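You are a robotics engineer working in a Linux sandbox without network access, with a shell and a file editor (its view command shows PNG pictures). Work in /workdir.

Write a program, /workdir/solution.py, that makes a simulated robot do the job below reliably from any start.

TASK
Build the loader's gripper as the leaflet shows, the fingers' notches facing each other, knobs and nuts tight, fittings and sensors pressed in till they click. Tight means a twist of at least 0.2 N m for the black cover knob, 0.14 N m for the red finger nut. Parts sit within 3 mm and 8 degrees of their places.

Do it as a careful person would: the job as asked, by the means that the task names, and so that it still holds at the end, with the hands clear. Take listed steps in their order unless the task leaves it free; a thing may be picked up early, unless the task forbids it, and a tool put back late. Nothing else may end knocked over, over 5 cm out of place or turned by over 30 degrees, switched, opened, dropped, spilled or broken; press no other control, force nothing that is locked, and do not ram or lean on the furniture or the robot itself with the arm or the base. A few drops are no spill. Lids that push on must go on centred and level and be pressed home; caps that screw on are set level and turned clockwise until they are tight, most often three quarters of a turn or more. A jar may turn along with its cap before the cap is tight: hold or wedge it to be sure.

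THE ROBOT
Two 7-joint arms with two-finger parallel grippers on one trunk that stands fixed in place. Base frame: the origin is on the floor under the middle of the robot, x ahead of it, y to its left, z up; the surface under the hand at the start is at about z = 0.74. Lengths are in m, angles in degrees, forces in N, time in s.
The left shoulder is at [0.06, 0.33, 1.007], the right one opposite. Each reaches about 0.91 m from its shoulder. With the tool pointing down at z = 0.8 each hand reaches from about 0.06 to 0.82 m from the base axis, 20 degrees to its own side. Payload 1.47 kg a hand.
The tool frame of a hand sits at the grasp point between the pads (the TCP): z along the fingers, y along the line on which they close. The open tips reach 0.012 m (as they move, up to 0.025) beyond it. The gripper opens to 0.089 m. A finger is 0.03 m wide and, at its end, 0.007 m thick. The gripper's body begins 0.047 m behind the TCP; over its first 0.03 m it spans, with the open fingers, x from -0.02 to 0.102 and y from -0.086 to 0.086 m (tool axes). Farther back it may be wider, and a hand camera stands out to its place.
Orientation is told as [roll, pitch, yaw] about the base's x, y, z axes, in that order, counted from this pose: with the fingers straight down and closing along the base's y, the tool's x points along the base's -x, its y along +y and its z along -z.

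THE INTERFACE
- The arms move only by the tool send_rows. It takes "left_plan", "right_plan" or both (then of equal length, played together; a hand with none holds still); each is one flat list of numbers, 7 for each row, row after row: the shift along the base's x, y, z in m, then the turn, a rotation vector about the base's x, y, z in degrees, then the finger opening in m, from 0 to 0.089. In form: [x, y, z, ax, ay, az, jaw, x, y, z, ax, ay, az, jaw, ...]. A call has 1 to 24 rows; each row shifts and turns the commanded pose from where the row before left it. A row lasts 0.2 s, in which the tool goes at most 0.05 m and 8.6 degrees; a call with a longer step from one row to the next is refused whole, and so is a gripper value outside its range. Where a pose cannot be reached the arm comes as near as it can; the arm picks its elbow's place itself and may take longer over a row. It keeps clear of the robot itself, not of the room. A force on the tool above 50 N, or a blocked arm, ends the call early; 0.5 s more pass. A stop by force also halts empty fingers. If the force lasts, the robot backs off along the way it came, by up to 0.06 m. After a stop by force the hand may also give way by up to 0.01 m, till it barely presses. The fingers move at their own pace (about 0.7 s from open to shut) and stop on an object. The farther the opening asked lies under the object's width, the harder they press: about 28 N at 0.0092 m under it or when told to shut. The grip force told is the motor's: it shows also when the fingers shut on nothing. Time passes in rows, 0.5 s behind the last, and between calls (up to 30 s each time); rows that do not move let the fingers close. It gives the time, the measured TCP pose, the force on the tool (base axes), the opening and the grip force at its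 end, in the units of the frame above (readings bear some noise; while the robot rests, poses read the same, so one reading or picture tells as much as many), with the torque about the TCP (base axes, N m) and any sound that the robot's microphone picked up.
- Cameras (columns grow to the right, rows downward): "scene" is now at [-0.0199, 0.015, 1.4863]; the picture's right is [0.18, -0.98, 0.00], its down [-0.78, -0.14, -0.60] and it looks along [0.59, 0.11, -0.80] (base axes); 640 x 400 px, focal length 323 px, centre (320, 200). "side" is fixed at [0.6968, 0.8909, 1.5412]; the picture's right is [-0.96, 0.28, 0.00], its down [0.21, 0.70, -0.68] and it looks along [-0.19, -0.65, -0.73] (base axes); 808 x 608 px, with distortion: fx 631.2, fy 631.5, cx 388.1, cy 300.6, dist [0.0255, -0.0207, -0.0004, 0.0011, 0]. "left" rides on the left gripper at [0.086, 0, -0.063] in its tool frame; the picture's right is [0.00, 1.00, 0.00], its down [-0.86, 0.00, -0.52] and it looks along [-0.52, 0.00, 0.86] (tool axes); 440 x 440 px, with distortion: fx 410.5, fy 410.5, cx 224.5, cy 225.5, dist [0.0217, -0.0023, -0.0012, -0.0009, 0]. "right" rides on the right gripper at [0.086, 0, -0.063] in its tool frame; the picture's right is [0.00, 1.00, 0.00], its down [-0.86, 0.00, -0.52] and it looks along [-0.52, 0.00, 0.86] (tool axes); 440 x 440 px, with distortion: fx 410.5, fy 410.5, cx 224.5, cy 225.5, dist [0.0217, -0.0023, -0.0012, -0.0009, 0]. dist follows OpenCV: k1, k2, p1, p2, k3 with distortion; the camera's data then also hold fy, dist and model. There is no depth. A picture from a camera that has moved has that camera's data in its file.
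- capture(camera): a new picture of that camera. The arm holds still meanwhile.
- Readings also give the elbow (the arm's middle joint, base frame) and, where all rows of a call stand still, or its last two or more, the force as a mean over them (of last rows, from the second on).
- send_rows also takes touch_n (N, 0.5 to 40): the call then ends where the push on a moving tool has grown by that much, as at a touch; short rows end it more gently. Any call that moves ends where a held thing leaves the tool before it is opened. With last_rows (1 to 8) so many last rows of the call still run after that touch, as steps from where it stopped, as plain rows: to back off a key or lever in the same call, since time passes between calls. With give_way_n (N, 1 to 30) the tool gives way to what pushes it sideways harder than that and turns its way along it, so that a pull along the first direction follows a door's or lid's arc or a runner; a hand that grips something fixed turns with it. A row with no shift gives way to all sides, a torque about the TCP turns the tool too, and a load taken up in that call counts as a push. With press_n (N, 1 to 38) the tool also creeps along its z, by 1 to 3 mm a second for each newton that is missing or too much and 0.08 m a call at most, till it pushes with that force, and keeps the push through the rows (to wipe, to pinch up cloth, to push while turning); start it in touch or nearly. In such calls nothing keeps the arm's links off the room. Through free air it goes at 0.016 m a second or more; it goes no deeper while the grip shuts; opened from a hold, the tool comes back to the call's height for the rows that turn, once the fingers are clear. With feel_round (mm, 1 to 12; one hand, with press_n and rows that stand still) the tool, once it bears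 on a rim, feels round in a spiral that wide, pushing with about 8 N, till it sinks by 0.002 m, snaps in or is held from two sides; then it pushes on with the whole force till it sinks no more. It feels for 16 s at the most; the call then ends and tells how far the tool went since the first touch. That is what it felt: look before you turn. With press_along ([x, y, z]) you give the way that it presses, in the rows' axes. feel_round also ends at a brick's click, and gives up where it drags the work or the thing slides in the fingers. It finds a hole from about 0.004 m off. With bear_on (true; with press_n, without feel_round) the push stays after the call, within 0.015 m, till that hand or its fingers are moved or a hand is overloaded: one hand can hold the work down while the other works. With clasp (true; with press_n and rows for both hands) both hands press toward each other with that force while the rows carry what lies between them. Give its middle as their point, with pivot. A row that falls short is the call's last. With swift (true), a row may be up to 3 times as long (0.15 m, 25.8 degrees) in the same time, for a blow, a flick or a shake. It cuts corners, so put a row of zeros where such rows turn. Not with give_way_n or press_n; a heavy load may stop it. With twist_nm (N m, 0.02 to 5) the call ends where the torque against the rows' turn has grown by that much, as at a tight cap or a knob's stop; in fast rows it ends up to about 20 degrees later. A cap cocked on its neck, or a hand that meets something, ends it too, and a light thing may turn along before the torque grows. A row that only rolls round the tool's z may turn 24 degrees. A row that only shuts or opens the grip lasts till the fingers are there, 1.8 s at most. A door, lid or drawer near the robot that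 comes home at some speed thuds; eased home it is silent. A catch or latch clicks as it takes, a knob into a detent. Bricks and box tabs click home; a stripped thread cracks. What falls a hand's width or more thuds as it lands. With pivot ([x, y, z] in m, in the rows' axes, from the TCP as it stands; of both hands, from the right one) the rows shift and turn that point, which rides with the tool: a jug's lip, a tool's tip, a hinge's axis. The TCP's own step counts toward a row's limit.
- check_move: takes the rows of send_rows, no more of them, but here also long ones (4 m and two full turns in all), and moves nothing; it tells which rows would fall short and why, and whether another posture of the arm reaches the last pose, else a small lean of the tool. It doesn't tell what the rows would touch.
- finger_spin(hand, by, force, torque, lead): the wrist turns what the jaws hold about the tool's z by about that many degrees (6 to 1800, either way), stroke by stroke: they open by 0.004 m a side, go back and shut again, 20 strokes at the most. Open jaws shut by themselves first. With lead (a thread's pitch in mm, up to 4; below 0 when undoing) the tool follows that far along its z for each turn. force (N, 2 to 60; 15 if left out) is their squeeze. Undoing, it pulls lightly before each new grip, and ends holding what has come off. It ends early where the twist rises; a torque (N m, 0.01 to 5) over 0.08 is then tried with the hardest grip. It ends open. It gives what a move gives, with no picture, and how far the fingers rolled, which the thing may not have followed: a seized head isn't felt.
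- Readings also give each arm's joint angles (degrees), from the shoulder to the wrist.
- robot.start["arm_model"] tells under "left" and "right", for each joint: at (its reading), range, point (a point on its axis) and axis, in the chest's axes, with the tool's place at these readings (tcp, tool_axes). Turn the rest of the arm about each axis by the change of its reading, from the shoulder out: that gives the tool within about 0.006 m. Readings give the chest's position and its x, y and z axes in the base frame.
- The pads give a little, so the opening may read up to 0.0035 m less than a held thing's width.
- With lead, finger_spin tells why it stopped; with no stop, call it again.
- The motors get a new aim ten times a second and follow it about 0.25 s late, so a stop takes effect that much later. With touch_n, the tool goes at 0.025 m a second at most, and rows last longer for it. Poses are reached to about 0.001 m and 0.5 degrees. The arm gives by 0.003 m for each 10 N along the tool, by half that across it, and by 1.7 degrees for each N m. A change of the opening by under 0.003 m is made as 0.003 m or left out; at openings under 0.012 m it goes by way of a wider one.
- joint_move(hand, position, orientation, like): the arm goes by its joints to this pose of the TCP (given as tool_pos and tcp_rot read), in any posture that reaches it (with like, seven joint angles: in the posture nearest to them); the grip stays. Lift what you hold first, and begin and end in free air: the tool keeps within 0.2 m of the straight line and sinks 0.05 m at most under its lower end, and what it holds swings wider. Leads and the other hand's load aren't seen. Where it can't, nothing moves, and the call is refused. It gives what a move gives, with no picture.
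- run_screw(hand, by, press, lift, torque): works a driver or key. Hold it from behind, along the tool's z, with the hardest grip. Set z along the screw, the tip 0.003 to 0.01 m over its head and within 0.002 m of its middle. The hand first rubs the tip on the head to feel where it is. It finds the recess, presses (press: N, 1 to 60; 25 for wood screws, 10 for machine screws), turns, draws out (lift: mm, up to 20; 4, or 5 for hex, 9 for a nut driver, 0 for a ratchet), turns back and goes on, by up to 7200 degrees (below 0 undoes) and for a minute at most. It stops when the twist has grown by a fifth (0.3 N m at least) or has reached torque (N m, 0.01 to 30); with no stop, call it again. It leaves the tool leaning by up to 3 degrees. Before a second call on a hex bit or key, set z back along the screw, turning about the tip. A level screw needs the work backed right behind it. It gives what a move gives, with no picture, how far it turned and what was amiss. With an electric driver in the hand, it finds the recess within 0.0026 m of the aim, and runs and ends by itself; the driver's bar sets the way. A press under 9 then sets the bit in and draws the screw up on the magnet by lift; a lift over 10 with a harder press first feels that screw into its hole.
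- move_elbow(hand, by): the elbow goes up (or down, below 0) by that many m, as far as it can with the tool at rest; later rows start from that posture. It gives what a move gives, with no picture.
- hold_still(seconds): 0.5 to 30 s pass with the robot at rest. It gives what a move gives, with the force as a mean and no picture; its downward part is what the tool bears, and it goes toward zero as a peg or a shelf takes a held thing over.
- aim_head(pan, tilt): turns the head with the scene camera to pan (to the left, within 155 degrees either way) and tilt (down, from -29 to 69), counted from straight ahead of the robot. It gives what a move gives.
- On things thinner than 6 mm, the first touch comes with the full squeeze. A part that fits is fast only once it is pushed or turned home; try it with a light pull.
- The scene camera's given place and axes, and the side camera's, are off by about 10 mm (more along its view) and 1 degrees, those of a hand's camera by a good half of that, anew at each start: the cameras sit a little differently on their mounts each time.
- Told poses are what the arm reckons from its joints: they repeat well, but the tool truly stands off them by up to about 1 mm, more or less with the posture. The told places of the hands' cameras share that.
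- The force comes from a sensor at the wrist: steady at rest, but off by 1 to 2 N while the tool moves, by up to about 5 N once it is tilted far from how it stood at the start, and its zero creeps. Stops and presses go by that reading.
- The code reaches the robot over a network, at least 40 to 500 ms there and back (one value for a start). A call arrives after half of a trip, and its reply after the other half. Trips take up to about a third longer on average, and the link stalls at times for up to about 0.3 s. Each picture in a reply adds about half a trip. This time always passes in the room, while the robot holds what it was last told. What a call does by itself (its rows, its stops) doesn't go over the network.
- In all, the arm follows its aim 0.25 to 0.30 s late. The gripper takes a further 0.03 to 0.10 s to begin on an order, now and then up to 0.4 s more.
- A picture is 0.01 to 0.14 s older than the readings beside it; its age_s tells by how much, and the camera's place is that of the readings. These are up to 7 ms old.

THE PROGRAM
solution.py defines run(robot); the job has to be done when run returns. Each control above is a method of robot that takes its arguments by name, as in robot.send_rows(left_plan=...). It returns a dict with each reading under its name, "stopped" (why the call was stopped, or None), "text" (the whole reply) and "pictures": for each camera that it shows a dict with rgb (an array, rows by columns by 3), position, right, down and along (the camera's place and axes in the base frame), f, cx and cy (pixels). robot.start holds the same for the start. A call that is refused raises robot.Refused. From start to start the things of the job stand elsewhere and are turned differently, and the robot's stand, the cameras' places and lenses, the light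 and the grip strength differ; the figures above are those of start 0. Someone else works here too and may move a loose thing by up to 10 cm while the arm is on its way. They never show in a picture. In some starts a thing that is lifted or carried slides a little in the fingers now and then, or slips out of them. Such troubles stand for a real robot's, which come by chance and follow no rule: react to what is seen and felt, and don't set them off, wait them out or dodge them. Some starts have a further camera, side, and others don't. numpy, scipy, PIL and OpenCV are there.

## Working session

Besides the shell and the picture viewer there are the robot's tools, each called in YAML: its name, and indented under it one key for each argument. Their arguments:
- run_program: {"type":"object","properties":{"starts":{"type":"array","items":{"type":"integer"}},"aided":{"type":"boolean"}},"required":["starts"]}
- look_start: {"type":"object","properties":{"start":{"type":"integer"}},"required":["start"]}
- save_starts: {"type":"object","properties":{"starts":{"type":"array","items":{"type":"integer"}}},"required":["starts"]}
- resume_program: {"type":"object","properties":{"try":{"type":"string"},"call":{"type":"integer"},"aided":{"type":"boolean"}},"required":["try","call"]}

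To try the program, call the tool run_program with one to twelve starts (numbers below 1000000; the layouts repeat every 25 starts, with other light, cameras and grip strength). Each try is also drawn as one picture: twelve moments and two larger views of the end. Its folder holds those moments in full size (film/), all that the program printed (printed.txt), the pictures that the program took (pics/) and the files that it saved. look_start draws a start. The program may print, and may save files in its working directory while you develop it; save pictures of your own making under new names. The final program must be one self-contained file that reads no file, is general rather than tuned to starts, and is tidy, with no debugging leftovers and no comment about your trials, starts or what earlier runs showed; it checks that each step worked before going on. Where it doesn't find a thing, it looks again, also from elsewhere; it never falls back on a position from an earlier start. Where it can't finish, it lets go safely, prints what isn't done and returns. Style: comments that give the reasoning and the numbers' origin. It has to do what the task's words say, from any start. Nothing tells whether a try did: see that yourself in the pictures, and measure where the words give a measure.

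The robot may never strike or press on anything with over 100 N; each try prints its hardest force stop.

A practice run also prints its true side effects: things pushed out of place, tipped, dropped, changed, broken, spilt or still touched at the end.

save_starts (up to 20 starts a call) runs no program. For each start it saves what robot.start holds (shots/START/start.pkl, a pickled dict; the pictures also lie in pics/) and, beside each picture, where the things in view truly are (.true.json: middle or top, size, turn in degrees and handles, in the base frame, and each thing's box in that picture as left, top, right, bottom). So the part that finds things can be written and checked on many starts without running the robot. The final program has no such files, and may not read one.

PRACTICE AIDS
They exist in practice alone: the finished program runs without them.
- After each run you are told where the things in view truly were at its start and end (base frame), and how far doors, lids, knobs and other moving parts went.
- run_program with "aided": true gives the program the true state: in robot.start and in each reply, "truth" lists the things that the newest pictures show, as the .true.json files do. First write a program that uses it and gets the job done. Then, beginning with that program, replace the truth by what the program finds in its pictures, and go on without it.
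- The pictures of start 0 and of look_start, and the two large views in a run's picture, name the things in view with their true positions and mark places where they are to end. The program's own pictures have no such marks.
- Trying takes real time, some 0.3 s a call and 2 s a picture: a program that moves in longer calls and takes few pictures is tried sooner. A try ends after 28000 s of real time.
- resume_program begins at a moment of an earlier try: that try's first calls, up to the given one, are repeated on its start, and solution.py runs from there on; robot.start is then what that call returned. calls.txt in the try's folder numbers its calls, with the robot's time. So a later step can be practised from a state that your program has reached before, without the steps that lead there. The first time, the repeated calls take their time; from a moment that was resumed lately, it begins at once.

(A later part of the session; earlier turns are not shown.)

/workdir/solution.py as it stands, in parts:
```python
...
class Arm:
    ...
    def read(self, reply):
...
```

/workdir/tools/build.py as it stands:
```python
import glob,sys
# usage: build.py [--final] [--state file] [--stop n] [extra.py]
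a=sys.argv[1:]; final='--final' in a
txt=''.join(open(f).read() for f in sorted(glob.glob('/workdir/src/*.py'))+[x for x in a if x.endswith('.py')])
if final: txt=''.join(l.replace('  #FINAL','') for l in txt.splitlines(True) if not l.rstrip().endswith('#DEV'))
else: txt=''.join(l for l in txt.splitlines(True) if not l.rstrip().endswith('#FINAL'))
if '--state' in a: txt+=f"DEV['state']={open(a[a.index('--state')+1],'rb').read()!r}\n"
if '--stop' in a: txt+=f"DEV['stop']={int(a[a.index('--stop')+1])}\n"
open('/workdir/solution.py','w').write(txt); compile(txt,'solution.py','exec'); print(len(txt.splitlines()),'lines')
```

```bash
cd /workdir && python3 tools/build.py --final && wc -l solution.py && awk 'length>120' solution.py && grep -n -E "DEV|FINAL|log\(|dev_|open\(|pickle" solution.py; python3 -m pyflakes solution.py 2>&1 | head; sed -n 1,330p solution.py
```

```text
2553 lines
2553 solution.py
694:    red, green, blue = np.moveaxis(np.log(cv2.GaussianBlur(rgb.astype(np.float32), (0, 0), 0.7) + 6), -1, 0)
python3.13: No module named pyflakes
"""Builds the loader's gripper from the parts on the mat, in the leaflet's order.

Seeing: each part has a small model, which is found in the hand cameras' pictures by its colour
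and then fitted by its edges. The share of a model's edges that a picture bears out is called its
support: 0.6 to 0.9 for a right pose, under 0.4 for one that is off by a millimetre or more. The
fixed body serves to calibrate both cameras, and as the reference just before each insertion.

Planning: arm, grasp and goal are chosen by cost, over a height map of the table and the arm model.
Costs have no unit; 1 stands for a mild drawback, such as a hand that leans by 15 degrees.

Doing: each step takes a part, watches it in the fingers, lowers it in by touch, screws it tight or
presses it till it clicks, and looks whether it sits. A step that fails raises Trouble and is tried
anew; a part that has fallen is looked for and laid back on the mat first.
"""

import copy
import functools
import itertools

import cv2
import numpy as np
from scipy import ndimage, optimize, spatial
from scipy.spatial.transform import Rotation

MM = 0.001
UP = np.array([0.0, 0.0, 1.0])
DOWN_TOOL = np.diag([-1.0, 1.0, -1.0])  # tool axes at roll = pitch = yaw = 0
HANDS = ("left", "right")


class Trouble(Exception):
    """A step did not work out; the caller looks again and retries."""


# --------------------------------------------------------------------------
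# Poses: 4 x 4 matrices, metres; angles in degrees
# --------------------------------------------------------------------------

def turn(vector):
    return Rotation.from_rotvec(vector, degrees=True).as_matrix()


def turn_vector(matrix):
    return Rotation.from_matrix(matrix).as_rotvec(degrees=True)


def pose(position=(0, 0, 0), axes=None):
    T = np.eye(4)
    T[:3, 3] = position
    if axes is not None:
        T[:3, :3] = axes
    return T


def flat_pose(x, y, z, yaw=0.0):
    return pose((x, y, z), turn((0, 0, yaw)))


def inverse(T):
    return np.linalg.inv(T)  # with the transpose, rounding errors would grow at each update of a pose


def apply(T, points):
    return np.asarray(points, float) @ T[:3, :3].T + T[:3, 3]


def apply_each(poses, points):
    """The points under each of many poses."""
    return points @ poses[:, :3, :3].transpose(0, 2, 1) + poses[:, None, :3, 3]


def shifted(T, shift):
    return pose(T[:3, 3] + shift, T[:3, :3])


def raised(poses, height):
    higher = np.array(poses, float)
    higher[..., 2, 3] += height
    return higher


def nudged(T, six):
    """T shifted (mm) and turned (degrees) along its own axes."""
    return T @ pose(np.asarray(six[:3]) * MM, turn(six[3:]))


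def yaw_of(T):
    return np.degrees(np.arctan2(T[1, 0], T[0, 0]))


def wrap(angle, period=360.0):
    return (angle + period / 2) % period - period / 2


def unit(v):
    return v / np.linalg.norm(v, axis=-1, keepdims=True)


def angle_between(a, b):
    return np.degrees(np.arccos(np.clip((a * b).sum(-1), -1, 1)))


def apart(A, B):
    """Distance and angle between two poses."""
    return (np.linalg.norm(A[:3, 3] - B[:3, 3]),
            np.linalg.norm(turn_vector(A[:3, :3] @ B[:3, :3].T)))


def tool_axes(yaw, pitch=0.0, roll=0.0):
    """Pitch above 0 raises the camera's side of the hand."""
    return Rotation.from_euler("xyz", (roll, pitch, yaw), degrees=True).as_matrix() @ DOWN_TOOL


def tilt_of(tools):
    """How far tool poses lean from pointing straight down."""
    return angle_between(tools[..., :3, 2], -UP)


# --------------------------------------------------------------------------
# Shapes: stacks of prisms and cylinders, given in mm
# --------------------------------------------------------------------------

COLOURS = ("none", "any", "mat", "grey", "light", "dark", "red", "orange", "brass", "blue", "wood")


def rect(x0, x1, y0, y1):
    return np.array([[x0, y0], [x1, y0], [x1, y1], [x0, y1]], float)


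def square(side):
    return rect(-side / 2, side / 2, -side / 2, side / 2)


def polar(radii, angles):
    a = np.radians(angles)
    return np.c_[radii * np.cos(a), radii * np.sin(a)]


def level_ways(bearings):
    return np.c_[polar(1.0, np.array(bearings, float)), np.zeros(len(bearings))]


def in_polygon(corners, x, y):
    inside = np.zeros(x.shape, bool)
    for (ax, ay), (bx, by) in zip(corners, np.roll(corners, -1, 0)):
        if ay != by:
            inside ^= ((ay > y) != (by > y)) & (x < ax + (y - ay) * (bx - ax) / (by - ay))
    return inside


class Solid:
    """A prism (corners) or a cylinder (centre and radius) along z; without a colour, a hole."""

    def __init__(self, outline, radius, z0, z1, colour):
        self.outline, self.radius, self.colour = outline, radius, colour
        low, high = (outline.min(0), outline.max(0)) if radius is None else (outline - radius, outline + radius)
        self.low, self.high = np.r_[low, z0], np.r_[high, z1]

    def contains(self, points):
        x, y, z = np.moveaxis(points, -1, 0)
        (x0, y0, z0), (x1, y1, z1) = self.low, self.high
        hit = (z > z0) & (z < z1) & (x > x0) & (x < x1) & (y > y0) & (y < y1)
        if self.radius is None:
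            hit[hit] = in_polygon(self.outline, x[hit], y[hit])
        else:
            hit[hit] = np.hypot(x[hit] - self.outline[0], y[hit] - self.outline[1]) < self.radius
        return hit


class Shape:
    """A solid, and points along those of its edges that show in a picture.

    `show` names the edges to use: t(op), b(ottom) and s(ides).
    """

    def __init__(self, step=1.5):
        self.step = step
        self.colour = "light"
        self.solids = []
        self.points = np.zeros((0, 3))
        self.tangents = np.zeros((0, 3))
        self.limbs = []

    def paint(self, colour):
        """Sets the colour of the solids that follow."""
        self.colour = colour
        return self

    def count(self, length):
        return max(1, int(round(length / self.step)))

    def add_edge(self, points, tangents):
        self.points = np.r_[self.points, points * MM]
        self.tangents = np.r_[self.tangents, np.broadcast_to(tangents, points.shape)]

    def line(self, a, b):
        a, b = np.array(a, float), np.array(b, float)
        n = self.count(np.linalg.norm(b - a))
        self.add_edge(a + np.outer((np.arange(n) + 0.5) / n, b - a), unit(b - a))
        return self

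    def ring(self, radius, z, at=(0, 0)):
        n = max(12, self.count(2 * np.pi * radius))
        spokes = polar(1.0, np.arange(n) * 360 / n)
        self.add_edge(np.c_[at + radius * spokes, np.full(n, z)],
                      np.c_[-spokes[:, 1], spokes[:, 0], np.zeros(n)])
        return self

    def prism(self, corners, z0, z1, show="t", hole=False):
        self.solids.append(Solid(corners * MM, None, z0 * MM, z1 * MM, None if hole else self.colour))
        for a, b in zip(corners, np.roll(corners, -1, 0)):
            for key, z in (("t", z1), ("b", z0)):
                if key in show:
                    self.line((*a, z), (*b, z))
            if "s" in show:
                self.line((*a, z0), (*a, z1))
        return self

    def cylinder(self, radius, z0, z1, show="t", hole=False, at=(0, 0)):
        centre = np.array(at, float) * MM
        self.solids.append(Solid(centre, radius * MM, z0 * MM, z1 * MM, None if hole else self.colour))
        for key, z in (("t", z1), ("b", z0)):
            if key in show:
                self.ring(radius, z, at)
        if "s" in show:
            n = self.count(z1 - z0)
            self.limbs.append((centre, radius * MM, (z0 + (z1 - z0) * (np.arange(n) + 0.5) / n) * MM))
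        return self

    def edges(self, eye):
        """Edge points and tangents; the outline of a cylinder depends on the eye."""
        points, tangents = [self.points], [self.tangents]
        for centre, radius, heights in self.limbs:
            to_eye = eye[:2] - centre
            bearing = np.degrees(np.arctan2(to_eye[1], to_eye[0]))
            half = np.degrees(np.arccos(min(1.0, radius / np.linalg.norm(to_eye))))
            for xy in centre + polar(radius, [bearing - half, bearing + half]):
                points.append(np.c_[np.tile(xy, (len(heights), 1)), heights])
                tangents.append(np.tile(UP, (len(heights), 1)))
        return np.concatenate(points), np.concatenate(tangents)

    def contains(self, points):
        inside = np.zeros(points.shape[:-1], bool)
        for solid in self.solids:
            inside = inside | solid.contains(points) if solid.colour else inside & ~solid.contains(points)
        return inside

    def bounds(self):
        solids = [solid for solid in self.solids if solid.colour]
        return np.array([np.min([s.low for s in solids], 0), np.max([s.high for s in solids], 0)])

    def with_all_edges(self):
        """The same solid for a part that may lie any way up."""
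        twin, (low, high) = Shape(self.step), self.bounds()
        for solid in self.solids:
            z0, z1 = max(solid.low[2], low[2] - 0.01 * MM) / MM, min(solid.high[2], high[2] + 0.01 * MM) / MM
            hole = not solid.colour
            show = "tb" if hole or len(solid.outline) > 8 else "tbs"
            if solid.radius is None:
                twin.prism(solid.outline / MM, z0, z1, show, hole)
            else:
                twin.cylinder(solid.radius / MM, z0, z1, show, hole, solid.outline / MM)
        return twin

    def skin(self, step):
        """Points of a grid that lie just under the surface, and their colours."""
        faces = np.array([(s.low + 0.1 * MM, s.high - 0.1 * MM) for s in self.solids if s.colour]).reshape(-1, 3)
        spans = [np.union1d(np.arange(at.min(), at.max(), step), at) for at in faces.T]
        grid = np.stack(np.meshgrid(*spans, indexing="ij"), -1)
        inside = self.contains(grid)
        points = grid[inside & ~ndimage.binary_erosion(inside)]
        colours = np.zeros(len(points), int)
        for solid in self.solids:
            if solid.colour:
                colours[solid.contains(points)] = COLOURS.index(solid.colour)
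        return points, colours


class Stack:
    """Shapes at fixed poses, which are fitted as one."""

    def __init__(self, members):
        self.members = members

    def edges(self, eye):
        edges = [(T, *shape.edges(apply(inverse(T), eye))) for shape, T in self.members]
        return (np.concatenate([apply(T, points) for T, points, _ in edges]),
                np.concatenate([tangents @ T[:3, :3].T for T, _, tangents in edges]))

    def contains(self, points):
        return np.any([shape.contains(apply(inverse(T), points)) for shape, T in self.members], 0)


# --------------------------------------------------------------------------
# The kit. Sizes (mm) were measured in close-ups of the hand cameras; as edges
# are bevelled, they are the sizes at which the edges show.
# --------------------------------------------------------------------------

def toothed(count, root, tip, root_half, tip_half):
    """Outline of a gear or star; a tooth's half-widths are shares of the pitch."""
    angles = np.add.outer(np.arange(count), [-root_half, -tip_half, tip_half, root_half]) * 360 / count
    return polar(np.tile([root, tip, tip, root], count), angles.ravel())


def spins(step):
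    return [pose(axes=turn((0, 0, angle))) for angle in np.arange(0, 360, step)]


def with_flips(turns, thickness):
    """Adds the same turns for a flat part lying on its other face."""
    return turns + [T @ pose((0, 0, thickness * MM), turn((180, 0, 0))) for T in turns]


class Rest:
    """A way to lie on a level surface: how the part is tipped, and after what yaw it looks the same."""

    def __init__(self, tip=(0, 0, 0), period=360, lift=0.0):
        self.axes, self.period, self.lift = turn(tip), period, lift * MM


class Grip:
    """Where the pads go: the middle of the gripped faces, the bearings of the closing line in the part's
    xy plane (None for its z), the width, and how far the tips reach past the middle, at best and at least."""

    def __init__(self, middle, bearings, width, depth=5, least=0):
        self.middle, self.width = np.array(middle) * MM, width * MM
        self.lines = UP[None] if bearings is None else level_ways(bearings)
        self.depth, self.least = depth * MM, least * MM
```

```bash
cd /workdir && cp solution.py backup_final_c.py && python3 -c "import ast;ast.parse(open('solution.py').read())" && md5sum solution.py
```

```text
1ef65b41a4b49afae6c75ce396ad0aa2  solution.py
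```

run_program:
  starts: [157,158,159,160,161,162,163,164,165,166,167,168]

```text
start 157: the program ran to its end; ended at 1367 s after 893 calls; force stops 0; side effects: none; picture: runs/043_start157/film.png
truly, at the start (base frame, m): brass pinion middle [0.562, 0.212, 0.754], turned -166.0 degrees; slotted cover middle [0.705, 0.248, 0.757], turned -106.0 degrees; rack slide middle [0.725, 0.067, 0.767], turned -161.0 degrees; blue riser block middle [0.796, -0.325, 0.746], turned -149.0 degrees; notched finger middle [0.49, -0.027, 0.747], turned -134.0 degrees; rack slide middle [0.477, 0.184, 0.767], turned 71.0 degrees; blue riser block middle [0.475, -0.493, 0.746], turned -174.0 degrees; notched finger middle [0.548, -0.306, 0.747], turned -5.0 degrees; black cover knob middle [0.589, 0.355, 0.748], turned -19.0 degrees; red finger nut middle [0.756, -0.128, 0.748], turned 78.0 degrees; brass air fitting middle [0.622, -0.26, 0.748], turned 155.0 degrees; orange jaw sensor middle [0.718, -0.037, 0.748], turned -155.0 degrees; black cover knob middle [0.409, 0.286, 0.748], turned 92.0 degrees; red finger nut middle [0.72, -0.19, 0.748], turned -170.0 degrees; brass air fitting middle [0.478, -0.092, 0.748], turned 21.0 degrees; orange jaw sensor middle [0.37, -0.256, 0.748], turned 144.0 degrees
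truly, at the end (base frame, m): brass pinion middle [0.62, -0.05, 0.79], turned -180.0 degrees; slotted cover middle [0.62, -0.05, 0.791], turned 90.0 degrees; rack slide middle [0.62, -0.066, 0.803], turned -91.0 degrees; blue riser block middle [0.62, 0.003, 0.801], turned 179.0 degrees; notched finger middle [0.62, -0.009, 0.814], turned 89.0 degrees; rack slide middle [0.62, -0.034, 0.803], turned 89.0 degrees; blue riser block middle [0.62, -0.102, 0.801], turned -91.0 degrees; notched finger middle [0.62, -0.09, 0.814], turned -90.0 degrees; black cover knob middle [0.62, 0.048, 0.802], turned -95.0 degrees; red finger nut middle [0.62, -0.103, 0.83], turned 47.0 degrees; brass air fitting middle [0.57, -0.076, 0.774], turned 91.0 degrees; orange jaw sensor middle [0.57, -0.13, 0.78], turned -180.0 degrees; black cover knob middle [0.62, -0.148, 0.802], turned 49.0 degrees; red finger nut middle [0.62, 0.003, 0.83], turned -162.0 degrees; brass air fitting middle [0.57, -0.024, 0.774], turned 91.0 degrees; orange jaw sensor middle [0.57, 0.03, 0.78], turned 169.0 degrees
The gripper is built.

start 158: the program ran to its end; ended at 1527 s after 951 calls; force stops 0; side effects: none; picture: runs/043_start158/film.png
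truly, at the start (base frame, m): brass pinion middle [0.534, 0.092, 0.754], turned 7.0 degrees; slotted cover middle [0.749, 0.217, 0.757], turned -102.0 degrees; rack slide middle [0.741, -0.003, 0.767], turned -59.0 degrees; blue riser block middle [0.526, -0.019, 0.746], turned -92.0 degrees; notched finger middle [0.46, -0.095, 0.747], turned 61.0 degrees; rack slide middle [0.45, 0.109, 0.767], turned 39.0 degrees; blue riser block middle [0.491, -0.584, 0.746], turned 34.0 degrees; notched finger middle [0.707, -0.121, 0.747], turned -132.0 degrees; black cover knob middle [0.519, 0.216, 0.748], turned 176.0 degrees; red finger nut middle [0.427, -0.433, 0.748], turned 21.0 degrees; brass air fitting middle [0.448, -0.299, 0.748], turned -138.0 degrees; orange jaw sensor middle [0.501, -0.19, 0.748], turned 34.0 degrees; black cover knob middle [0.427, 0.263, 0.748], turned -62.0 degrees; red finger nut middle [0.625, -0.309, 0.748], turned -76.0 degrees; brass air fitting middle [0.801, -0.352, 0.748], turned -53.0 degrees; orange jaw sensor middle [0.641, -0.449, 0.748], turned 36.0 degrees
truly, at the end (base frame, m): brass pinion middle [0.62, -0.1, 0.79], turned -26.0 degrees; slotted cover middle [0.62, -0.099, 0.791], turned 90.0 degrees; rack slide middle [0.62, -0.116, 0.803], turned -90.0 degrees; blue riser block middle [0.62, -0.046, 0.801], turned 180.0 degrees; notched finger middle [0.62, -0.058, 0.814], turned 90.0 degrees; rack slide middle [0.62, -0.083, 0.803], turned 90.0 degrees; blue riser block middle [0.62, -0.153, 0.801], turned -180.0 degrees; notched finger middle [0.62, -0.141, 0.814], turned -90.0 degrees; black cover knob middle [0.62, -0.198, 0.802], turned 141.0 degrees; red finger nut middle [0.62, -0.153, 0.83], turned 55.0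 degrees; brass air fitting middle [0.57, -0.074, 0.774], turned 90.0 degrees; orange jaw sensor middle [0.57, -0.02, 0.78], turned 170.0 degrees; black cover knob middle [0.62, -0.002, 0.802], turned -143.0 degrees; red finger nut middle [0.62, -0.046, 0.83], turned -39.0 degrees; brass air fitting middle [0.57, -0.126, 0.774], turned -167.0 degrees; orange jaw sensor middle [0.57, -0.18, 0.78], turned 150.0 degrees
Trouble: the notched finger slipped out of the fingers
Trouble: the left arm was stopped: stopped (right hand): the held thing left the tool; the commanded pose is now the measured one
Trouble: the fitting slipped out of the fingers
The gripper is built.

start 159: the program ran to its end; ended at 1485 s after 970 calls; force stops 0; side effects: none; picture: runs/043_start159/film.png
truly, at the start (base frame, m): brass pinion middle [0.373, 0.28, 0.754], turned 106.0 degrees; slotted cover middle [0.714, 0.357, 0.757], turned -82.0 degrees; rack slide middle [0.818, 0.334, 0.767], turned 109.0 degrees; blue riser block middle [0.554, -0.299, 0.746], turned 79.0 degrees; notched finger middle [0.634, -0.446, 0.747], turned -38.0 degrees; rack slide middle [0.533, 0.226, 0.767], turned 75.0 degrees; blue riser block middle [0.391, -0.05, 0.746], turned 74.0 degrees; notched finger middle [0.444, -0.113, 0.747], turned -20.0 degrees; black cover knob middle [0.697, 0.036, 0.748], turned 68.0 degrees; red finger nut middle [0.531, 0.107, 0.748], turned -54.0 degrees; brass air fitting middle [0.832, -0.25, 0.748], turned 90.0 degrees; orange jaw sensor middle [0.744, 0.106, 0.748], turned -65.0 degrees; black cover knob middle [0.334, 0.133, 0.748], turned -124.0 degrees; red finger nut middle [0.568, -0.136, 0.748], turned 4.0 degrees; brass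 air fitting middle [0.427, -0.279, 0.748], turned -116.0 degrees; orange jaw sensor middle [0.881, -0.32, 0.748], turned -101.0 degrees
truly, at the end (base frame, m): brass pinion middle [0.62, 0.05, 0.79], turned 93.0 degrees; slotted cover middle [0.621, 0.05, 0.791], turned -90.0 degrees; rack slide middle [0.62, 0.035, 0.803], turned -90.0 degrees; blue riser block middle [0.619, -0.002, 0.801], turned 180.0 degrees; notched finger middle [0.619, 0.01, 0.814], turned -89.0 degrees; rack slide middle [0.62, 0.066, 0.803], turned 89.0 degrees; blue riser block middle [0.62, 0.103, 0.801], turned 0.0 degrees; notched finger middle [0.62, 0.091, 0.814], turned 90.0 degrees; black cover knob middle [0.62, -0.048, 0.802], turned -6.0 degrees; red finger nut middle [0.62, 0.103, 0.83], turned 117.0 degrees; brass air fitting middle [0.57, 0.024, 0.774], turned 91.0 degrees; orange jaw sensor middle [0.57, 0.13, 0.78], turned -169.0 degrees; black cover knob middle [0.62, 0.148, 0.802], turned -145.0 degrees; red finger nut middle [0.62, -0.002, 0.83], turned -34.0 degrees; brass air fitting middle [0.57, 0.076, 0.774], turned 90.0 degrees; orange jaw sensor middle [0.57, -0.03, 0.78], turned -180.0 degrees
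Trouble: a finger met something on its way down
The gripper is built.

start 160: the program ran to its end; ended at 1293 s after 794 calls; force stops 0; side effects: none; picture: runs/043_start160/film.png
truly, at the start (base frame, m): brass pinion middle [0.731, -0.025, 0.754], turned 63.0 degrees; slotted cover middle [0.725, 0.206, 0.757], turned -90.0 degrees; rack slide middle [0.454, 0.228, 0.767], turned -73.0 degrees; blue riser block middle [0.72, -0.075, 0.746], turned -98.0 degrees; notched finger middle [0.438, -0.095, 0.747], turned 35.0 degrees; rack slide middle [0.555, 0.124, 0.767], turned 7.0 degrees; blue riser block middle [0.731, -0.474, 0.746], turned 163.0 degrees; notched finger middle [0.556, -0.43, 0.747], turned -104.0 degrees; black cover knob middle [0.651, 0.124, 0.748], turned -51.0 degrees; red finger nut middle [0.608, -0.522, 0.748], turned -108.0 degrees; brass air fitting middle [0.422, -0.325, 0.748], turned -118.0 degrees; orange jaw sensor middle [0.642, -0.283, 0.748], turned 97.0 degrees; black cover knob middle [0.485, -0.001, 0.748], turned -135.0 degrees; red finger nut middle [0.375, -0.232, 0.748], turned -84.0 degrees; brass air fitting middle [0.497, -0.204, 0.748], turned -144.0 degrees; orange jaw sensor middle [0.721, -0.183, 0.748], turned 80.0 degrees
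truly, at the end (base frame, m): brass pinion middle [0.62, -0.05, 0.79], turned 62.0 degrees; slotted cover middle [0.62, -0.05, 0.791], turned -90.0 degrees; rack slide middle [0.62, -0.033, 0.803], turned 90.0 degrees; blue riser block middle [0.62, 0.004, 0.801], turned 0.0 degrees; notched finger middle [0.62, -0.008, 0.814], turned 90.0 degrees; rack slide middle [0.62, -0.066, 0.803], turned -91.0 degrees; blue riser block middle [0.62, -0.103, 0.801], turned -90.0 degrees; notched finger middle [0.62, -0.091, 0.814], turned -90.0 degrees; black cover knob middle [0.62, 0.048, 0.802], turned -54.0 degrees; red finger nut middle [0.62, -0.103, 0.83], turned -79.0 degrees; brass air fitting middle [0.57, -0.076, 0.774], turned 90.0 degrees; orange jaw sensor middle [0.57, -0.13, 0.78], turned 170.0 degrees; black cover knob middle [0.62, -0.148, 0.802], turned -130.0 degrees; red finger nut middle [0.62, 0.004, 0.83], turned -51.0 degrees; brass air fitting middle [0.57, -0.024, 0.774], turned 90.0 degrees; orange jaw sensor middle [0.57, 0.03, 0.78], turned 171.0 degrees
The gripper is built.

start 161: the program ran to its end; ended at 1426 s after 884 calls; force stops 0; side effects: none; picture: runs/043_start161/film.png
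truly, at the start (base frame, m): brass pinion middle [0.752, -0.02, 0.754], turned 68.0 degrees; slotted cover middle [0.673, 0.219, 0.757], turned -91.0 degrees; rack slide middle [0.432, -0.067, 0.767], turned 40.0 degrees; blue riser block middle [0.75, -0.141, 0.746], turned -32.0 degrees; notched finger middle [0.373, -0.217, 0.747], turned -66.0 degrees; rack slide middle [0.41, 0.315, 0.767], turned -141.0 degrees; blue riser block middle [0.512, -0.176, 0.746], turned 23.0 degrees; notched finger middle [0.504, 0.028, 0.747], turned -88.0 degrees; black cover knob middle [0.685, -0.052, 0.748], turned -72.0 degrees; red finger nut middle [0.642, -0.36, 0.748], turned -126.0 degrees; brass air fitting middle [0.73, 0.028, 0.748], turned 109.0 degrees; orange jaw sensor middle [0.575, -0.296, 0.748], turned -81.0 degrees; black cover knob middle [0.607, 0.255, 0.748], turned -88.0 degrees; red finger nut middle [0.451, -0.235, 0.748], turned 156.0 degrees; brass air fitting middle [0.45, -0.351, 0.748], turned -136.0 degrees; orange jaw sensor middle [0.639, -0.452, 0.748], turned -83.0 degrees
truly, at the end (base frame, m): brass pinion middle [0.62, -0.05, 0.79], turned 67.0 degrees; slotted cover middle [0.62, -0.05, 0.791], turned -90.0 degrees; rack slide middle [0.62, -0.066, 0.803], turned -90.0 degrees; blue riser block middle [0.621, 0.004, 0.801], turned 0.0 degrees; notched finger middle [0.62, -0.091, 0.814], turned -91.0 degrees; rack slide middle [0.62, -0.033, 0.803], turned 89.0 degrees; blue riser block middle [0.62, -0.103, 0.801], turned 89.0 degrees; notched finger middle [0.621, -0.008, 0.814], turned 90.0 degrees; black cover knob middle [0.62, -0.148, 0.802], turned -35.0 degrees; red finger nut middle [0.62, -0.103, 0.83], turned 98.0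 degrees; brass air fitting middle [0.57, -0.076, 0.774], turned 88.0 degrees; orange jaw sensor middle [0.57, -0.13, 0.78], turned 156.0 degrees; black cover knob middle [0.62, 0.048, 0.802], turned -142.0 degrees; red finger nut middle [0.62, 0.004, 0.83], turned 166.0 degrees; brass air fitting middle [0.57, -0.024, 0.774], turned 90.0 degrees; orange jaw sensor middle [0.57, 0.03, 0.78], turned 170.0 degrees
The gripper is built.

start 162: the program ran to its end; ended at 1407 s after 872 calls; force stops 0; side effects: none; picture: runs/043_start162/film.png
truly, at the start (base frame, m): brass pinion middle [0.738, -0.086, 0.754], turned -127.0 degrees; slotted cover middle [0.693, 0.207, 0.757], turned -91.0 degrees; rack slide middle [0.367, 0.173, 0.767], turned 160.0 degrees; blue riser block middle [0.762, -0.258, 0.746], turned -30.0 degrees; notched finger middle [0.521, -0.304, 0.747], turned 13.0 degrees; rack slide middle [0.592, 0.142, 0.767], turned 118.0 degrees; blue riser block middle [0.763, -0.474, 0.746], turned 133.0 degrees; notched finger middle [0.435, 0.026, 0.747], turned 154.0 degrees; black cover knob middle [0.504, -0.009, 0.748], turned -126.0 degrees; red finger nut middle [0.42, -0.372, 0.748], turned 172.0 degrees; brass air fitting middle [0.654, -0.265, 0.748], turned -21.0 degrees; orange jaw sensor middle [0.5, -0.234, 0.748], turned 169.0 degrees; black cover knob middle [0.489, -0.108, 0.748], turned 126.0 degrees; red finger nut middle [0.619, -0.539, 0.748], turned -167.0 degrees; brass air fitting middle [0.643, -0.471, 0.748], turned -123.0 degrees; orange jaw sensor middle [0.707, -0.232, 0.748], turned 104.0 degrees
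truly, at the end (base frame, m): brass pinion middle [0.619, -0.1, 0.79], turned -124.0 degrees; slotted cover middle [0.62, -0.1, 0.791], turned -90.0 degrees; rack slide middle [0.62, -0.084, 0.803], turned 89.0 degrees; blue riser block middle [0.62, -0.046, 0.801], turned 89.0 degrees; notched finger middle [0.62, -0.058, 0.814], turned 90.0 degrees; rack slide middle [0.62, -0.115, 0.803], turned -91.0 degrees; blue riser block middle [0.62, -0.152, 0.801], turned -90.0 degrees; notched finger middle [0.62, -0.14, 0.814], turned -90.0 degrees; black cover knob middle [0.62, -0.002, 0.802], turned -131.0 degrees; red finger nut middle [0.62, -0.047, 0.83], turned -119.0 degrees; brass air fitting middle [0.57, -0.074, 0.774], turned 90.0 degrees; orange jaw sensor middle [0.57, -0.18, 0.78], turned 166.0 degrees; black cover knob middle [0.62, -0.198, 0.802], turned 140.0 degrees; red finger nut middle [0.62, -0.152, 0.83], turned -129.0 degrees; brass air fitting middle [0.57, -0.126, 0.774], turned 90.0 degrees; orange jaw sensor middle [0.57, -0.02, 0.78], turned 179.0 degrees
The gripper is built.

start 163: the program ran to its end; ended at 1691 s after 1056 calls; force stops 0; side effects: none; picture: runs/043_start163/film.png
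truly, at the start (base frame, m): brass pinion middle [0.505, 0.098, 0.754], turned -82.0 degrees; slotted cover middle [0.685, 0.416, 0.757], turned -84.0 degrees; rack slide middle [0.373, 0.097, 0.767], turned -46.0 degrees; blue riser block middle [0.42, -0.019, 0.746], turned 177.0 degrees; notched finger middle [0.443, -0.198, 0.747], turned 33.0 degrees; rack slide middle [0.341, 0.311, 0.767], turned 96.0 degrees; blue riser block middle [0.491, -0.05, 0.746], turned -63.0 degrees; notched finger middle [0.461, -0.298, 0.747], turned -45.0 degrees; black cover knob middle [0.525, 0.292, 0.748], turned 102.0 degrees; red finger nut middle [0.514, -0.157, 0.748], turned 55.0 degrees; brass air fitting middle [0.527, -0.107, 0.748], turned 166.0 degrees; orange jaw sensor middle [0.626, -0.222, 0.748], turned 172.0 degrees; black cover knob middle [0.588, 0.501, 0.748], turned 110.0 degrees; red finger nut middle [0.698, 0.006, 0.748], turned 5.0 degrees; brass air fitting middle [0.636, -0.102, 0.748], turned 107.0 degrees; orange jaw sensor middle [0.859, -0.086, 0.748], turned -86.0 degrees
truly, at the end (base frame, m): brass pinion middle [0.62, 0.1, 0.79], turned -138.0 degrees; slotted cover middle [0.62, 0.1, 0.791], turned 90.0 degrees; rack slide middle [0.62, 0.084, 0.803], turned -90.0 degrees; blue riser block middle [0.62, 0.152, 0.801], turned 90.0 degrees; notched finger middle [0.62, 0.059, 0.814], turned -90.0 degrees; rack slide middle [0.62, 0.115, 0.803], turned 90.0 degrees; blue riser block middle [0.621, 0.047, 0.801], turned 0.0 degrees; notched finger middle [0.62, 0.141, 0.814], turned 90.0 degrees; black cover knob middle [0.62, 0.002, 0.802], turned 39.0 degrees; red finger nut middle [0.62, 0.047, 0.83], turned 50.0 degrees; brass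 air fitting middle [0.57, 0.074, 0.774], turned 30.0 degrees; orange jaw sensor middle [0.57, 0.02, 0.78], turned -178.0 degrees; black cover knob middle [0.62, 0.198, 0.802], turned -5.0 degrees; red finger nut middle [0.62, 0.152, 0.83], turned 26.0 degrees; brass air fitting middle [0.57, 0.126, 0.774], turned 89.0 degrees; orange jaw sensor middle [0.57, 0.18, 0.78], turned -131.0 degrees
Trouble: the pinion slipped out of the fingers
Trouble: the knob slipped out of the fingers
Trouble: the fitting slipped out of the fingers
The gripper is built.

start 164: the program ran to its end; ended at 1301 s after 837 calls; force stops 0; side effects: none; picture: runs/043_start164/film.png
truly, at the start (base frame, m): brass pinion middle [0.51, 0.083, 0.754], turned 157.0 degrees; slotted cover middle [0.747, 0.262, 0.757], turned -81.0 degrees; rack slide middle [0.454, 0.444, 0.767], turned -136.0 degrees; blue riser block middle [0.752, -0.092, 0.746], turned 177.0 degrees; notched finger middle [0.441, 0.062, 0.747], turned -74.0 degrees; rack slide middle [0.598, 0.393, 0.767], turned -91.0 degrees; blue riser block middle [0.599, -0.4, 0.746], turned 37.0 degrees; notched finger middle [0.498, -0.303, 0.747], turned 136.0 degrees; black cover knob middle [0.518, 0.237, 0.748], turned 147.0 degrees; red finger nut middle [0.738, -0.427, 0.748], turned -110.0 degrees; brass air fitting middle [0.533, -0.234, 0.748], turned -155.0 degrees; orange jaw sensor middle [0.47, -0.047, 0.748], turned 110.0 degrees; black cover knob middle [0.419, 0.351, 0.748], turned -162.0 degrees; red finger nut middle [0.594, -0.223, 0.748], turned -57.0 degrees; brass air fitting middle [0.564, -0.172, 0.748], turned 90.0 degrees; orange jaw sensor middle [0.366, -0.304, 0.748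], turned -93.0 degrees
truly, at the end (base frame, m): brass pinion middle [0.62, 0.0, 0.79], turned 160.0 degrees; slotted cover middle [0.62, 0.0, 0.791], turned -90.0 degrees; rack slide middle [0.62, 0.017, 0.803], turned 89.0 degrees; blue riser block middle [0.621, 0.054, 0.801], turned 180.0 degrees; notched finger middle [0.62, 0.042, 0.814], turned 90.0 degrees; rack slide middle [0.62, -0.016, 0.803], turned -90.0 degrees; blue riser block middle [0.621, -0.053, 0.801], turned 91.0 degrees; notched finger middle [0.621, -0.041, 0.814], turned -90.0 degrees; black cover knob middle [0.62, -0.098, 0.802], turned 83.0 degrees; red finger nut middle [0.62, -0.053, 0.83], turned -62.0 degrees; brass air fitting middle [0.57, 0.026, 0.774], turned 89.0 degrees; orange jaw sensor middle [0.57, 0.08, 0.78], turned 130.0 degrees; black cover knob middle [0.62, 0.098, 0.802], turned 127.0 degrees; red finger nut middle [0.62, 0.054, 0.83], turned -39.0 degrees; brass air fitting middle [0.57, -0.026, 0.774], turned 90.0 degrees; orange jaw sensor middle [0.57, -0.08, 0.78], turned -170.0 degrees
The gripper is built.

start 165: the program ran to its end; ended at 1418 s after 923 calls; force stops 0; side effects: none; picture: runs/043_start165/film.png
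truly, at the start (base frame, m): brass pinion middle [0.698, 0.162, 0.754], turned 114.0 degrees; slotted cover middle [0.717, 0.339, 0.757], turned -81.0 degrees; rack slide middle [0.302, 0.186, 0.767], turned -121.0 degrees; blue riser block middle [0.701, 0.042, 0.746], turned 94.0 degrees; notched finger middle [0.399, 0.064, 0.747], turned -106.0 degrees; rack slide middle [0.6, 0.431, 0.767], turned 6.0 degrees; blue riser block middle [0.533, -0.325, 0.746], turned -132.0 degrees; notched finger middle [0.798, -0.259, 0.747], turned -52.0 degrees; black cover knob middle [0.426, 0.162, 0.748], turned -146.0 degrees; red finger nut middle [0.751, -0.14, 0.748], turned -102.0 degrees; brass air fitting middle [0.752, 0.129, 0.748], turned 101.0 degrees; orange jaw sensor middle [0.573, -0.228, 0.748], turned -76.0 degrees; black cover knob middle [0.628, 0.307, 0.748], turned -45.0 degrees; red finger nut middle [0.583, -0.298, 0.748], turned 59.0 degrees; brass air fitting middle [0.696, -0.005, 0.748], turned -18.0 degrees; orange jaw sensor middle [0.638, -0.156, 0.748], turned -43.0 degrees
truly, at the end (base frame, m): brass pinion middle [0.619, 0.05, 0.79], turned 103.0 degrees; slotted cover middle [0.62, 0.05, 0.791], turned -90.0 degrees; rack slide middle [0.62, 0.033, 0.803], turned -90.0 degrees; blue riser block middle [0.621, 0.103, 0.801], turned 0.0 degrees; notched finger middle [0.621, 0.091, 0.814], turned 91.0 degrees; rack slide middle [0.62, 0.066, 0.803], turned 90.0 degrees; blue riser block middle [0.62, -0.003, 0.801], turned 0.0 degrees; notched finger middle [0.619, 0.008, 0.814], turned -90.0 degrees; black cover knob middle [0.62, -0.048, 0.802], turned 171.0 degrees; red finger nut middle [0.62, 0.103, 0.83], turned -5.0 degrees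; brass air fitting middle [0.57, 0.076, 0.774], turned 90.0 degrees; orange jaw sensor middle [0.57, 0.13, 0.78], turned 170.0 degrees; black cover knob middle [0.62, 0.148, 0.802], turned -95.0 degrees; red finger nut middle [0.62, -0.004, 0.83], turned 95.0 degrees; brass air fitting middle [0.57, 0.024, 0.774], turned 89.0 degrees; orange jaw sensor middle [0.57, -0.03, 0.78], turned 161.0 degrees
The gripper is built.

start 166: the program ran to its end; ended at 1388 s after 895 calls; force stops 0; side effects: none; picture: runs/043_start166/film.png
truly, at the start (base frame, m): brass pinion middle [0.598, 0.355, 0.754], turned 135.0 degrees; slotted cover middle [0.692, 0.383, 0.757], turned -94.0 degrees; rack slide middle [0.465, 0.082, 0.767], turned 142.0 degrees; blue riser block middle [0.686, -0.401, 0.746], turned -41.0 degrees; notched finger middle [0.374, -0.232, 0.747], turned 40.0 degrees; rack slide middle [0.435, 0.474, 0.767], turned 114.0 degrees; blue riser block middle [0.456, -0.06, 0.746], turned -74.0 degrees; notched finger middle [0.448, -0.151, 0.747], turned 39.0 degrees; black cover knob middle [0.567, 0.452, 0.748], turned -33.0 degrees; red finger nut middle [0.591, -0.253, 0.748], turned -99.0 degrees; brass air fitting middle [0.69, -0.043, 0.748], turned -15.0 degrees; orange jaw sensor middle [0.602, -0.117, 0.748], turned -109.0 degrees; black cover knob middle [0.443, 0.204, 0.748], turned -92.0 degrees; red finger nut middle [0.79, -0.22, 0.748], turned -112.0 degrees; brass air fitting middle [0.625, -0.193, 0.748], turned 38.0 degrees; orange jaw sensor middle [0.539, -0.094, 0.748], turned -95.0 degrees
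truly, at the end (base frame, m): brass pinion middle [0.62, 0.1, 0.79], turned 107.0 degrees; slotted cover middle [0.62, 0.1, 0.791], turned 90.0 degrees; rack slide middle [0.62, 0.085, 0.803], turned -90.0 degrees; blue riser block middle [0.619, 0.047, 0.801], turned 90.0 degrees; notched finger middle [0.62, 0.059, 0.814], turned -90.0 degrees; rack slide middle [0.62, 0.117, 0.803], turned 89.0 degrees; blue riser block middle [0.621, 0.154, 0.801], turned -90.0 degrees; notched finger middle [0.621, 0.142, 0.814], turned 90.0 degrees; black cover knob middle [0.62, 0.198, 0.802], turned -96.0 degrees; red finger nut middle [0.62, 0.048, 0.83], turned -82.0 degrees; brass air fitting middle [0.57, 0.126, 0.774], turned 90.0 degrees; orange jaw sensor middle [0.57, 0.02, 0.78], turned 133.0 degrees; black cover knob middle [0.62, 0.002, 0.802], turned -129.0 degrees; red finger nut middle [0.62, 0.154, 0.83], turned -50.0 degrees; brass air fitting middle [0.57, 0.074, 0.774], turned 90.0 degrees; orange jaw sensor middle [0.57, 0.18, 0.78], turned -128.0 degrees
The gripper is built.

start 167: the program ran to its end; ended at 1531 s after 1000 calls; force stops 0; side effects: none; picture: runs/043_start167/film.png
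truly, at the start (base frame, m): brass pinion middle [0.537, -0.226, 0.754], turned -63.0 degrees; slotted cover middle [0.683, 0.229, 0.757], turned -90.0 degrees; rack slide middle [0.58, 0.161, 0.767], turned 22.0 degrees; blue riser block middle [0.449, -0.239, 0.746], turned 36.0 degrees; notched finger middle [0.549, -0.41, 0.747], turned -27.0 degrees; rack slide middle [0.402, 0.117, 0.767], turned -44.0 degrees; blue riser block middle [0.461, -0.072, 0.746], turned -144.0 degrees; notched finger middle [0.422, -0.35, 0.747], turned -25.0 degrees; black cover knob middle [0.601, 0.249, 0.748], turned -28.0 degrees; red finger nut middle [0.703, -0.188, 0.748], turned 79.0 degrees; brass air fitting middle [0.542, -0.306, 0.748], turned -76.0 degrees; orange jaw sensor middle [0.812, -0.377, 0.748], turned -7.0 degrees; black cover knob middle [0.459, 0.23, 0.748], turned 120.0 degrees; red finger nut middle [0.704, -0.014, 0.748], turned -55.0 degrees; brass air fitting middle [0.435, -0.179, 0.748], turned 110.0 degrees; orange jaw sensor middle [0.857, -0.324, 0.748], turned -45.0 degrees
truly, at the end (base frame, m): brass pinion middle [0.62, -0.05, 0.79], turned -149.0 degrees; slotted cover middle [0.621, -0.05, 0.791], turned -90.0 degrees; rack slide middle [0.62, -0.034, 0.803], turned 90.0 degrees; blue riser block middle [0.619, -0.102, 0.801], turned 90.0 degrees; notched finger middle [0.62, -0.009, 0.814], turned 89.0 degrees; rack slide middle [0.62, -0.065, 0.803], turned -90.0 degrees; blue riser block middle [0.62, 0.002, 0.801], turned -91.0 degrees; notched finger middle [0.62, -0.09, 0.814], turned -90.0 degrees; black cover knob middle [0.62, 0.048, 0.802], turned -98.0 degrees; red finger nut middle [0.62, -0.102, 0.83], turned -168.0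 degrees; brass air fitting middle [0.57, -0.024, 0.774], turned -150.0 degrees; orange jaw sensor middle [0.57, -0.13, 0.78], turned 170.0 degrees; black cover knob middle [0.62, -0.148, 0.802], turned 110.0 degrees; red finger nut middle [0.62, 0.003, 0.83], turned -109.0 degrees; brass air fitting middle [0.57, -0.076, 0.774], turned 79.0 degrees; orange jaw sensor middle [0.57, 0.03, 0.78], turned 179.0 degrees
Trouble: the pinion slipped out of the fingers
Trouble: the fitting slipped out of the fingers
The gripper is built.

start 168: the program ran to its end; ended at 1362 s after 794 calls; force stops 0; side effects: none; picture: runs/043_start168/film.png
truly, at the start (base frame, m): brass pinion middle [0.415, -0.07, 0.754], turned -43.0 degrees; slotted cover middle [0.706, 0.268, 0.757], turned -61.0 degrees; rack slide middle [0.575, 0.161, 0.767], turned -82.0 degrees; blue riser block middle [0.711, -0.026, 0.746], turned -139.0 degrees; notched finger middle [0.48, -0.175, 0.747], turned 51.0 degrees; rack slide middle [0.298, 0.071, 0.767], turned 24.0 degrees; blue riser block middle [0.484, -0.43, 0.746], turned 80.0 degrees; notched finger middle [0.361, -0.35, 0.747], turned 168.0 degrees; black cover knob middle [0.448, 0.058, 0.748], turned 159.0 degrees; red finger nut middle [0.702, -0.141, 0.748], turned 82.0 degrees; brass air fitting middle [0.458, -0.302, 0.748], turned -71.0 degrees; orange jaw sensor middle [0.522, -0.277, 0.748], turned -61.0 degrees; black cover knob middle [0.532, 0.308, 0.748], turned 61.0 degrees; red finger nut middle [0.622, -0.284, 0.748], turned 5.0 degrees; brass air fitting middle [0.385, -0.255, 0.748], turned 31.0 degrees; orange jaw sensor middle [0.557, -0.373, 0.748], turned 109.0 degrees
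truly, at the end (base frame, m): brass pinion middle [0.62, -0.05, 0.79], turned -30.0 degrees; slotted cover middle [0.62, -0.05, 0.791], turned -90.0 degrees; rack slide middle [0.62, -0.033, 0.803], turned 90.0 degrees; blue riser block middle [0.62, 0.004, 0.801], turned -90.0 degrees; notched finger middle [0.62, -0.008, 0.814], turned 90.0 degrees; rack slide middle [0.62, -0.065, 0.803], turned -91.0 degrees; blue riser block middle [0.62, -0.102, 0.801], turned 180.0 degrees; notched finger middle [0.62, -0.091, 0.814], turned -90.0 degrees; black cover knob middle [0.62, -0.148, 0.802], turned 142.0 degrees; red finger nut middle [0.62, 0.004, 0.83], turned 105.0 degrees; brass air fitting middle [0.57, -0.076, 0.774], turned 90.0 degrees; orange jaw sensor middle [0.57, 0.03, 0.78], turned -171.0 degrees; black cover knob middle [0.62, 0.048, 0.802], turned -4.0 degrees; red finger nut middle [0.62, -0.102, 0.83], turned 43.0 degrees; brass air fitting middle [0.57, -0.024, 0.774], turned 90.0 degrees; orange jaw sensor middle [0.57, -0.13, 0.78], turned 174.0 degrees
The gripper is built.
```

```bash
cd /workdir; ls runs/043_start158
```

```text
calls.txt
film
film.png
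pics
printed.txt
solution.py
```

View /workdir/runs/043_start158/film.png

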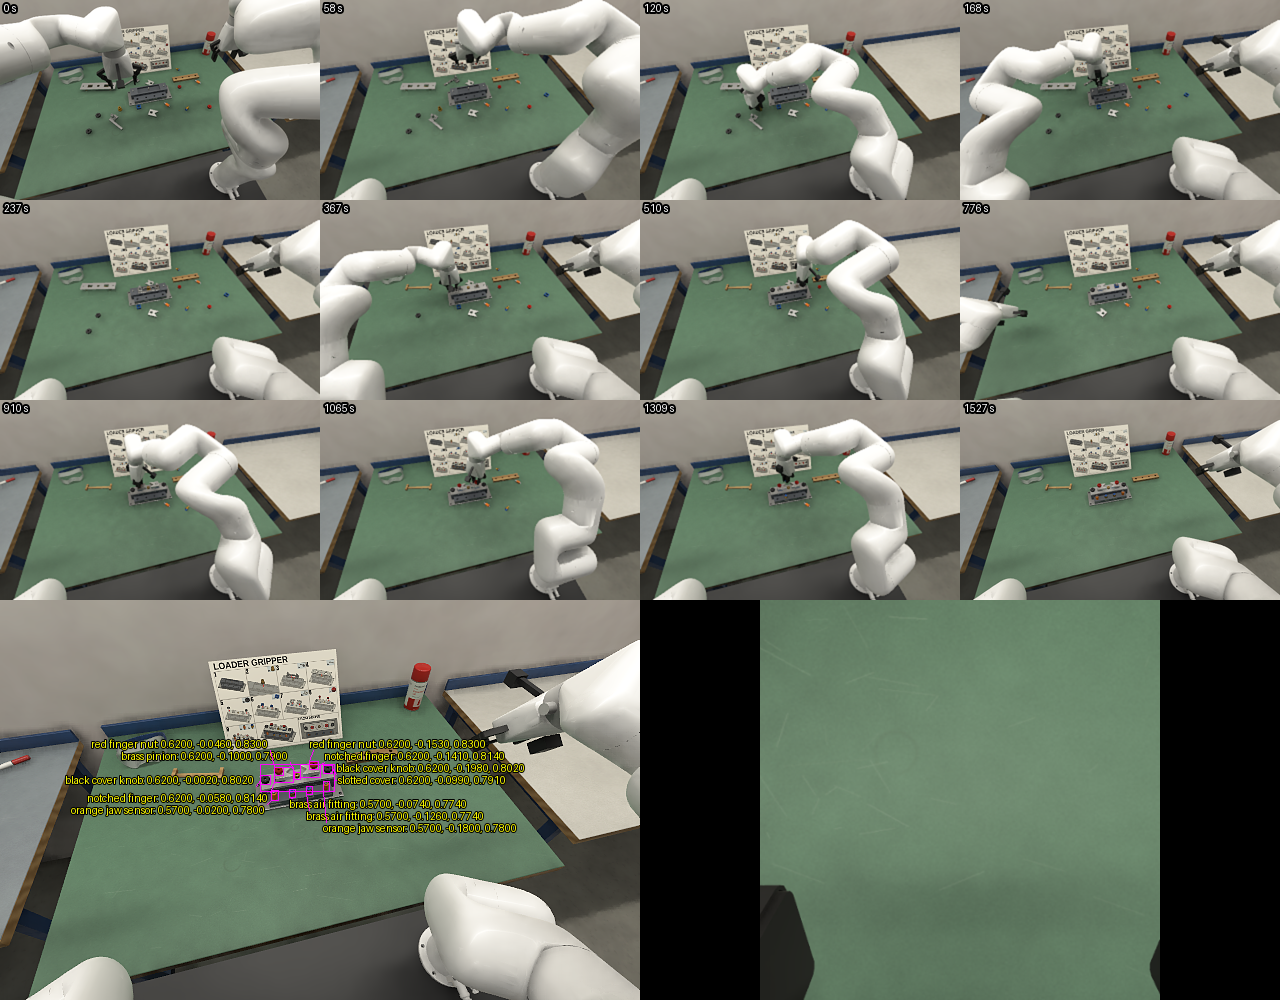

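```bash
cd /workdir && grep -n -A42 "^def leaflet_steps" solution.py; ls v | grep -i -E "leaf" | head
```

```text
1580:def leaflet_steps():
1581-    """The posts stand in the middle of the cover's slots, 53 mm out; the left rack's bar runs in front."""
1582-    sides = (("left", 1), ("right", -1))
1583-    racks = [Step(f"{name} rack", RACK, (0, 53 * side, 36.2, 90 * side), 12, top=28) for name, side in sides]
1584-    steps = [Step("pinion", PINION, (0, 0, 36.2, 0), 22), *racks,
1585-             Step("cover", COVER, (0, 0, 48, 90), 16, top=43, drop=3.5)]
1586-    steps += [Step(f"{name} knob", KNOB, (0, 98 * side, 54, 0), 9.2, lean=3, twist=0.2) for name, side in sides]
1587-    for kind, height, options in ((RISER, 19.5, {}), (FINGER, 31.5, {}), (NUT, 45.5, {"lean": 3, "twist": 0.14})):
1588-        mouth = 55 - height if kind is NUT else 44.5 - height  # the stud's top, or the post's
1589-        steps += [Step(f"{name} {kind.name}", kind, (0, 0, height, 0), mouth, top=55 - height, parent=rack, **options)
1590-                  for (name, _), rack in zip(sides, racks)]
1591-    for kind, out in ((FITTING, 26), (SENSOR, 80)):
1592-        steps += [Step(f"{name} {kind.name}", kind, (-50, out * side, 18, 0), 12, drop=5.5, lean=42, clicks=True)
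1593-                  for name, side in sides]
1594-    return steps
1595-
1596-
1597-class Grasp:
1598-    """The tool's pose in the part's frame as it takes the part (`taking`) and then holds it (`local`).
1599-
1600-    They differ where the fingers close askew and so turn the part square to themselves.
1601-    """
1602-
1603-    def __init__(self, taking, local, width, opening, cost=0.0):
1604-        self.taking, self.local, self.width, self.opening, self.cost = taking, local, width, opening, cost
1605-
1606-
1607-class Plan:
1608-    """An arm takes a thing with a grasp and brings it to `goal`: its place (`final`), or else a stop on the way."""
1609-
1610-    def __init__(self, cost=np.inf, arm=None, grasp=None, goal=None):
1611-        self.cost, self.arm, self.grasp, self.goal = cost, arm, grasp, goal
1612-        self.final = False
1613-
1614-    def __bool__(self):
1615-        return self.arm is not None
1616-
1617-    @property
1618-    def shoves(self):
1619-        """Whether the fingers stay shut and push the thing along."""
1620-        return self.grasp.opening == 0
1621-
1622-
```

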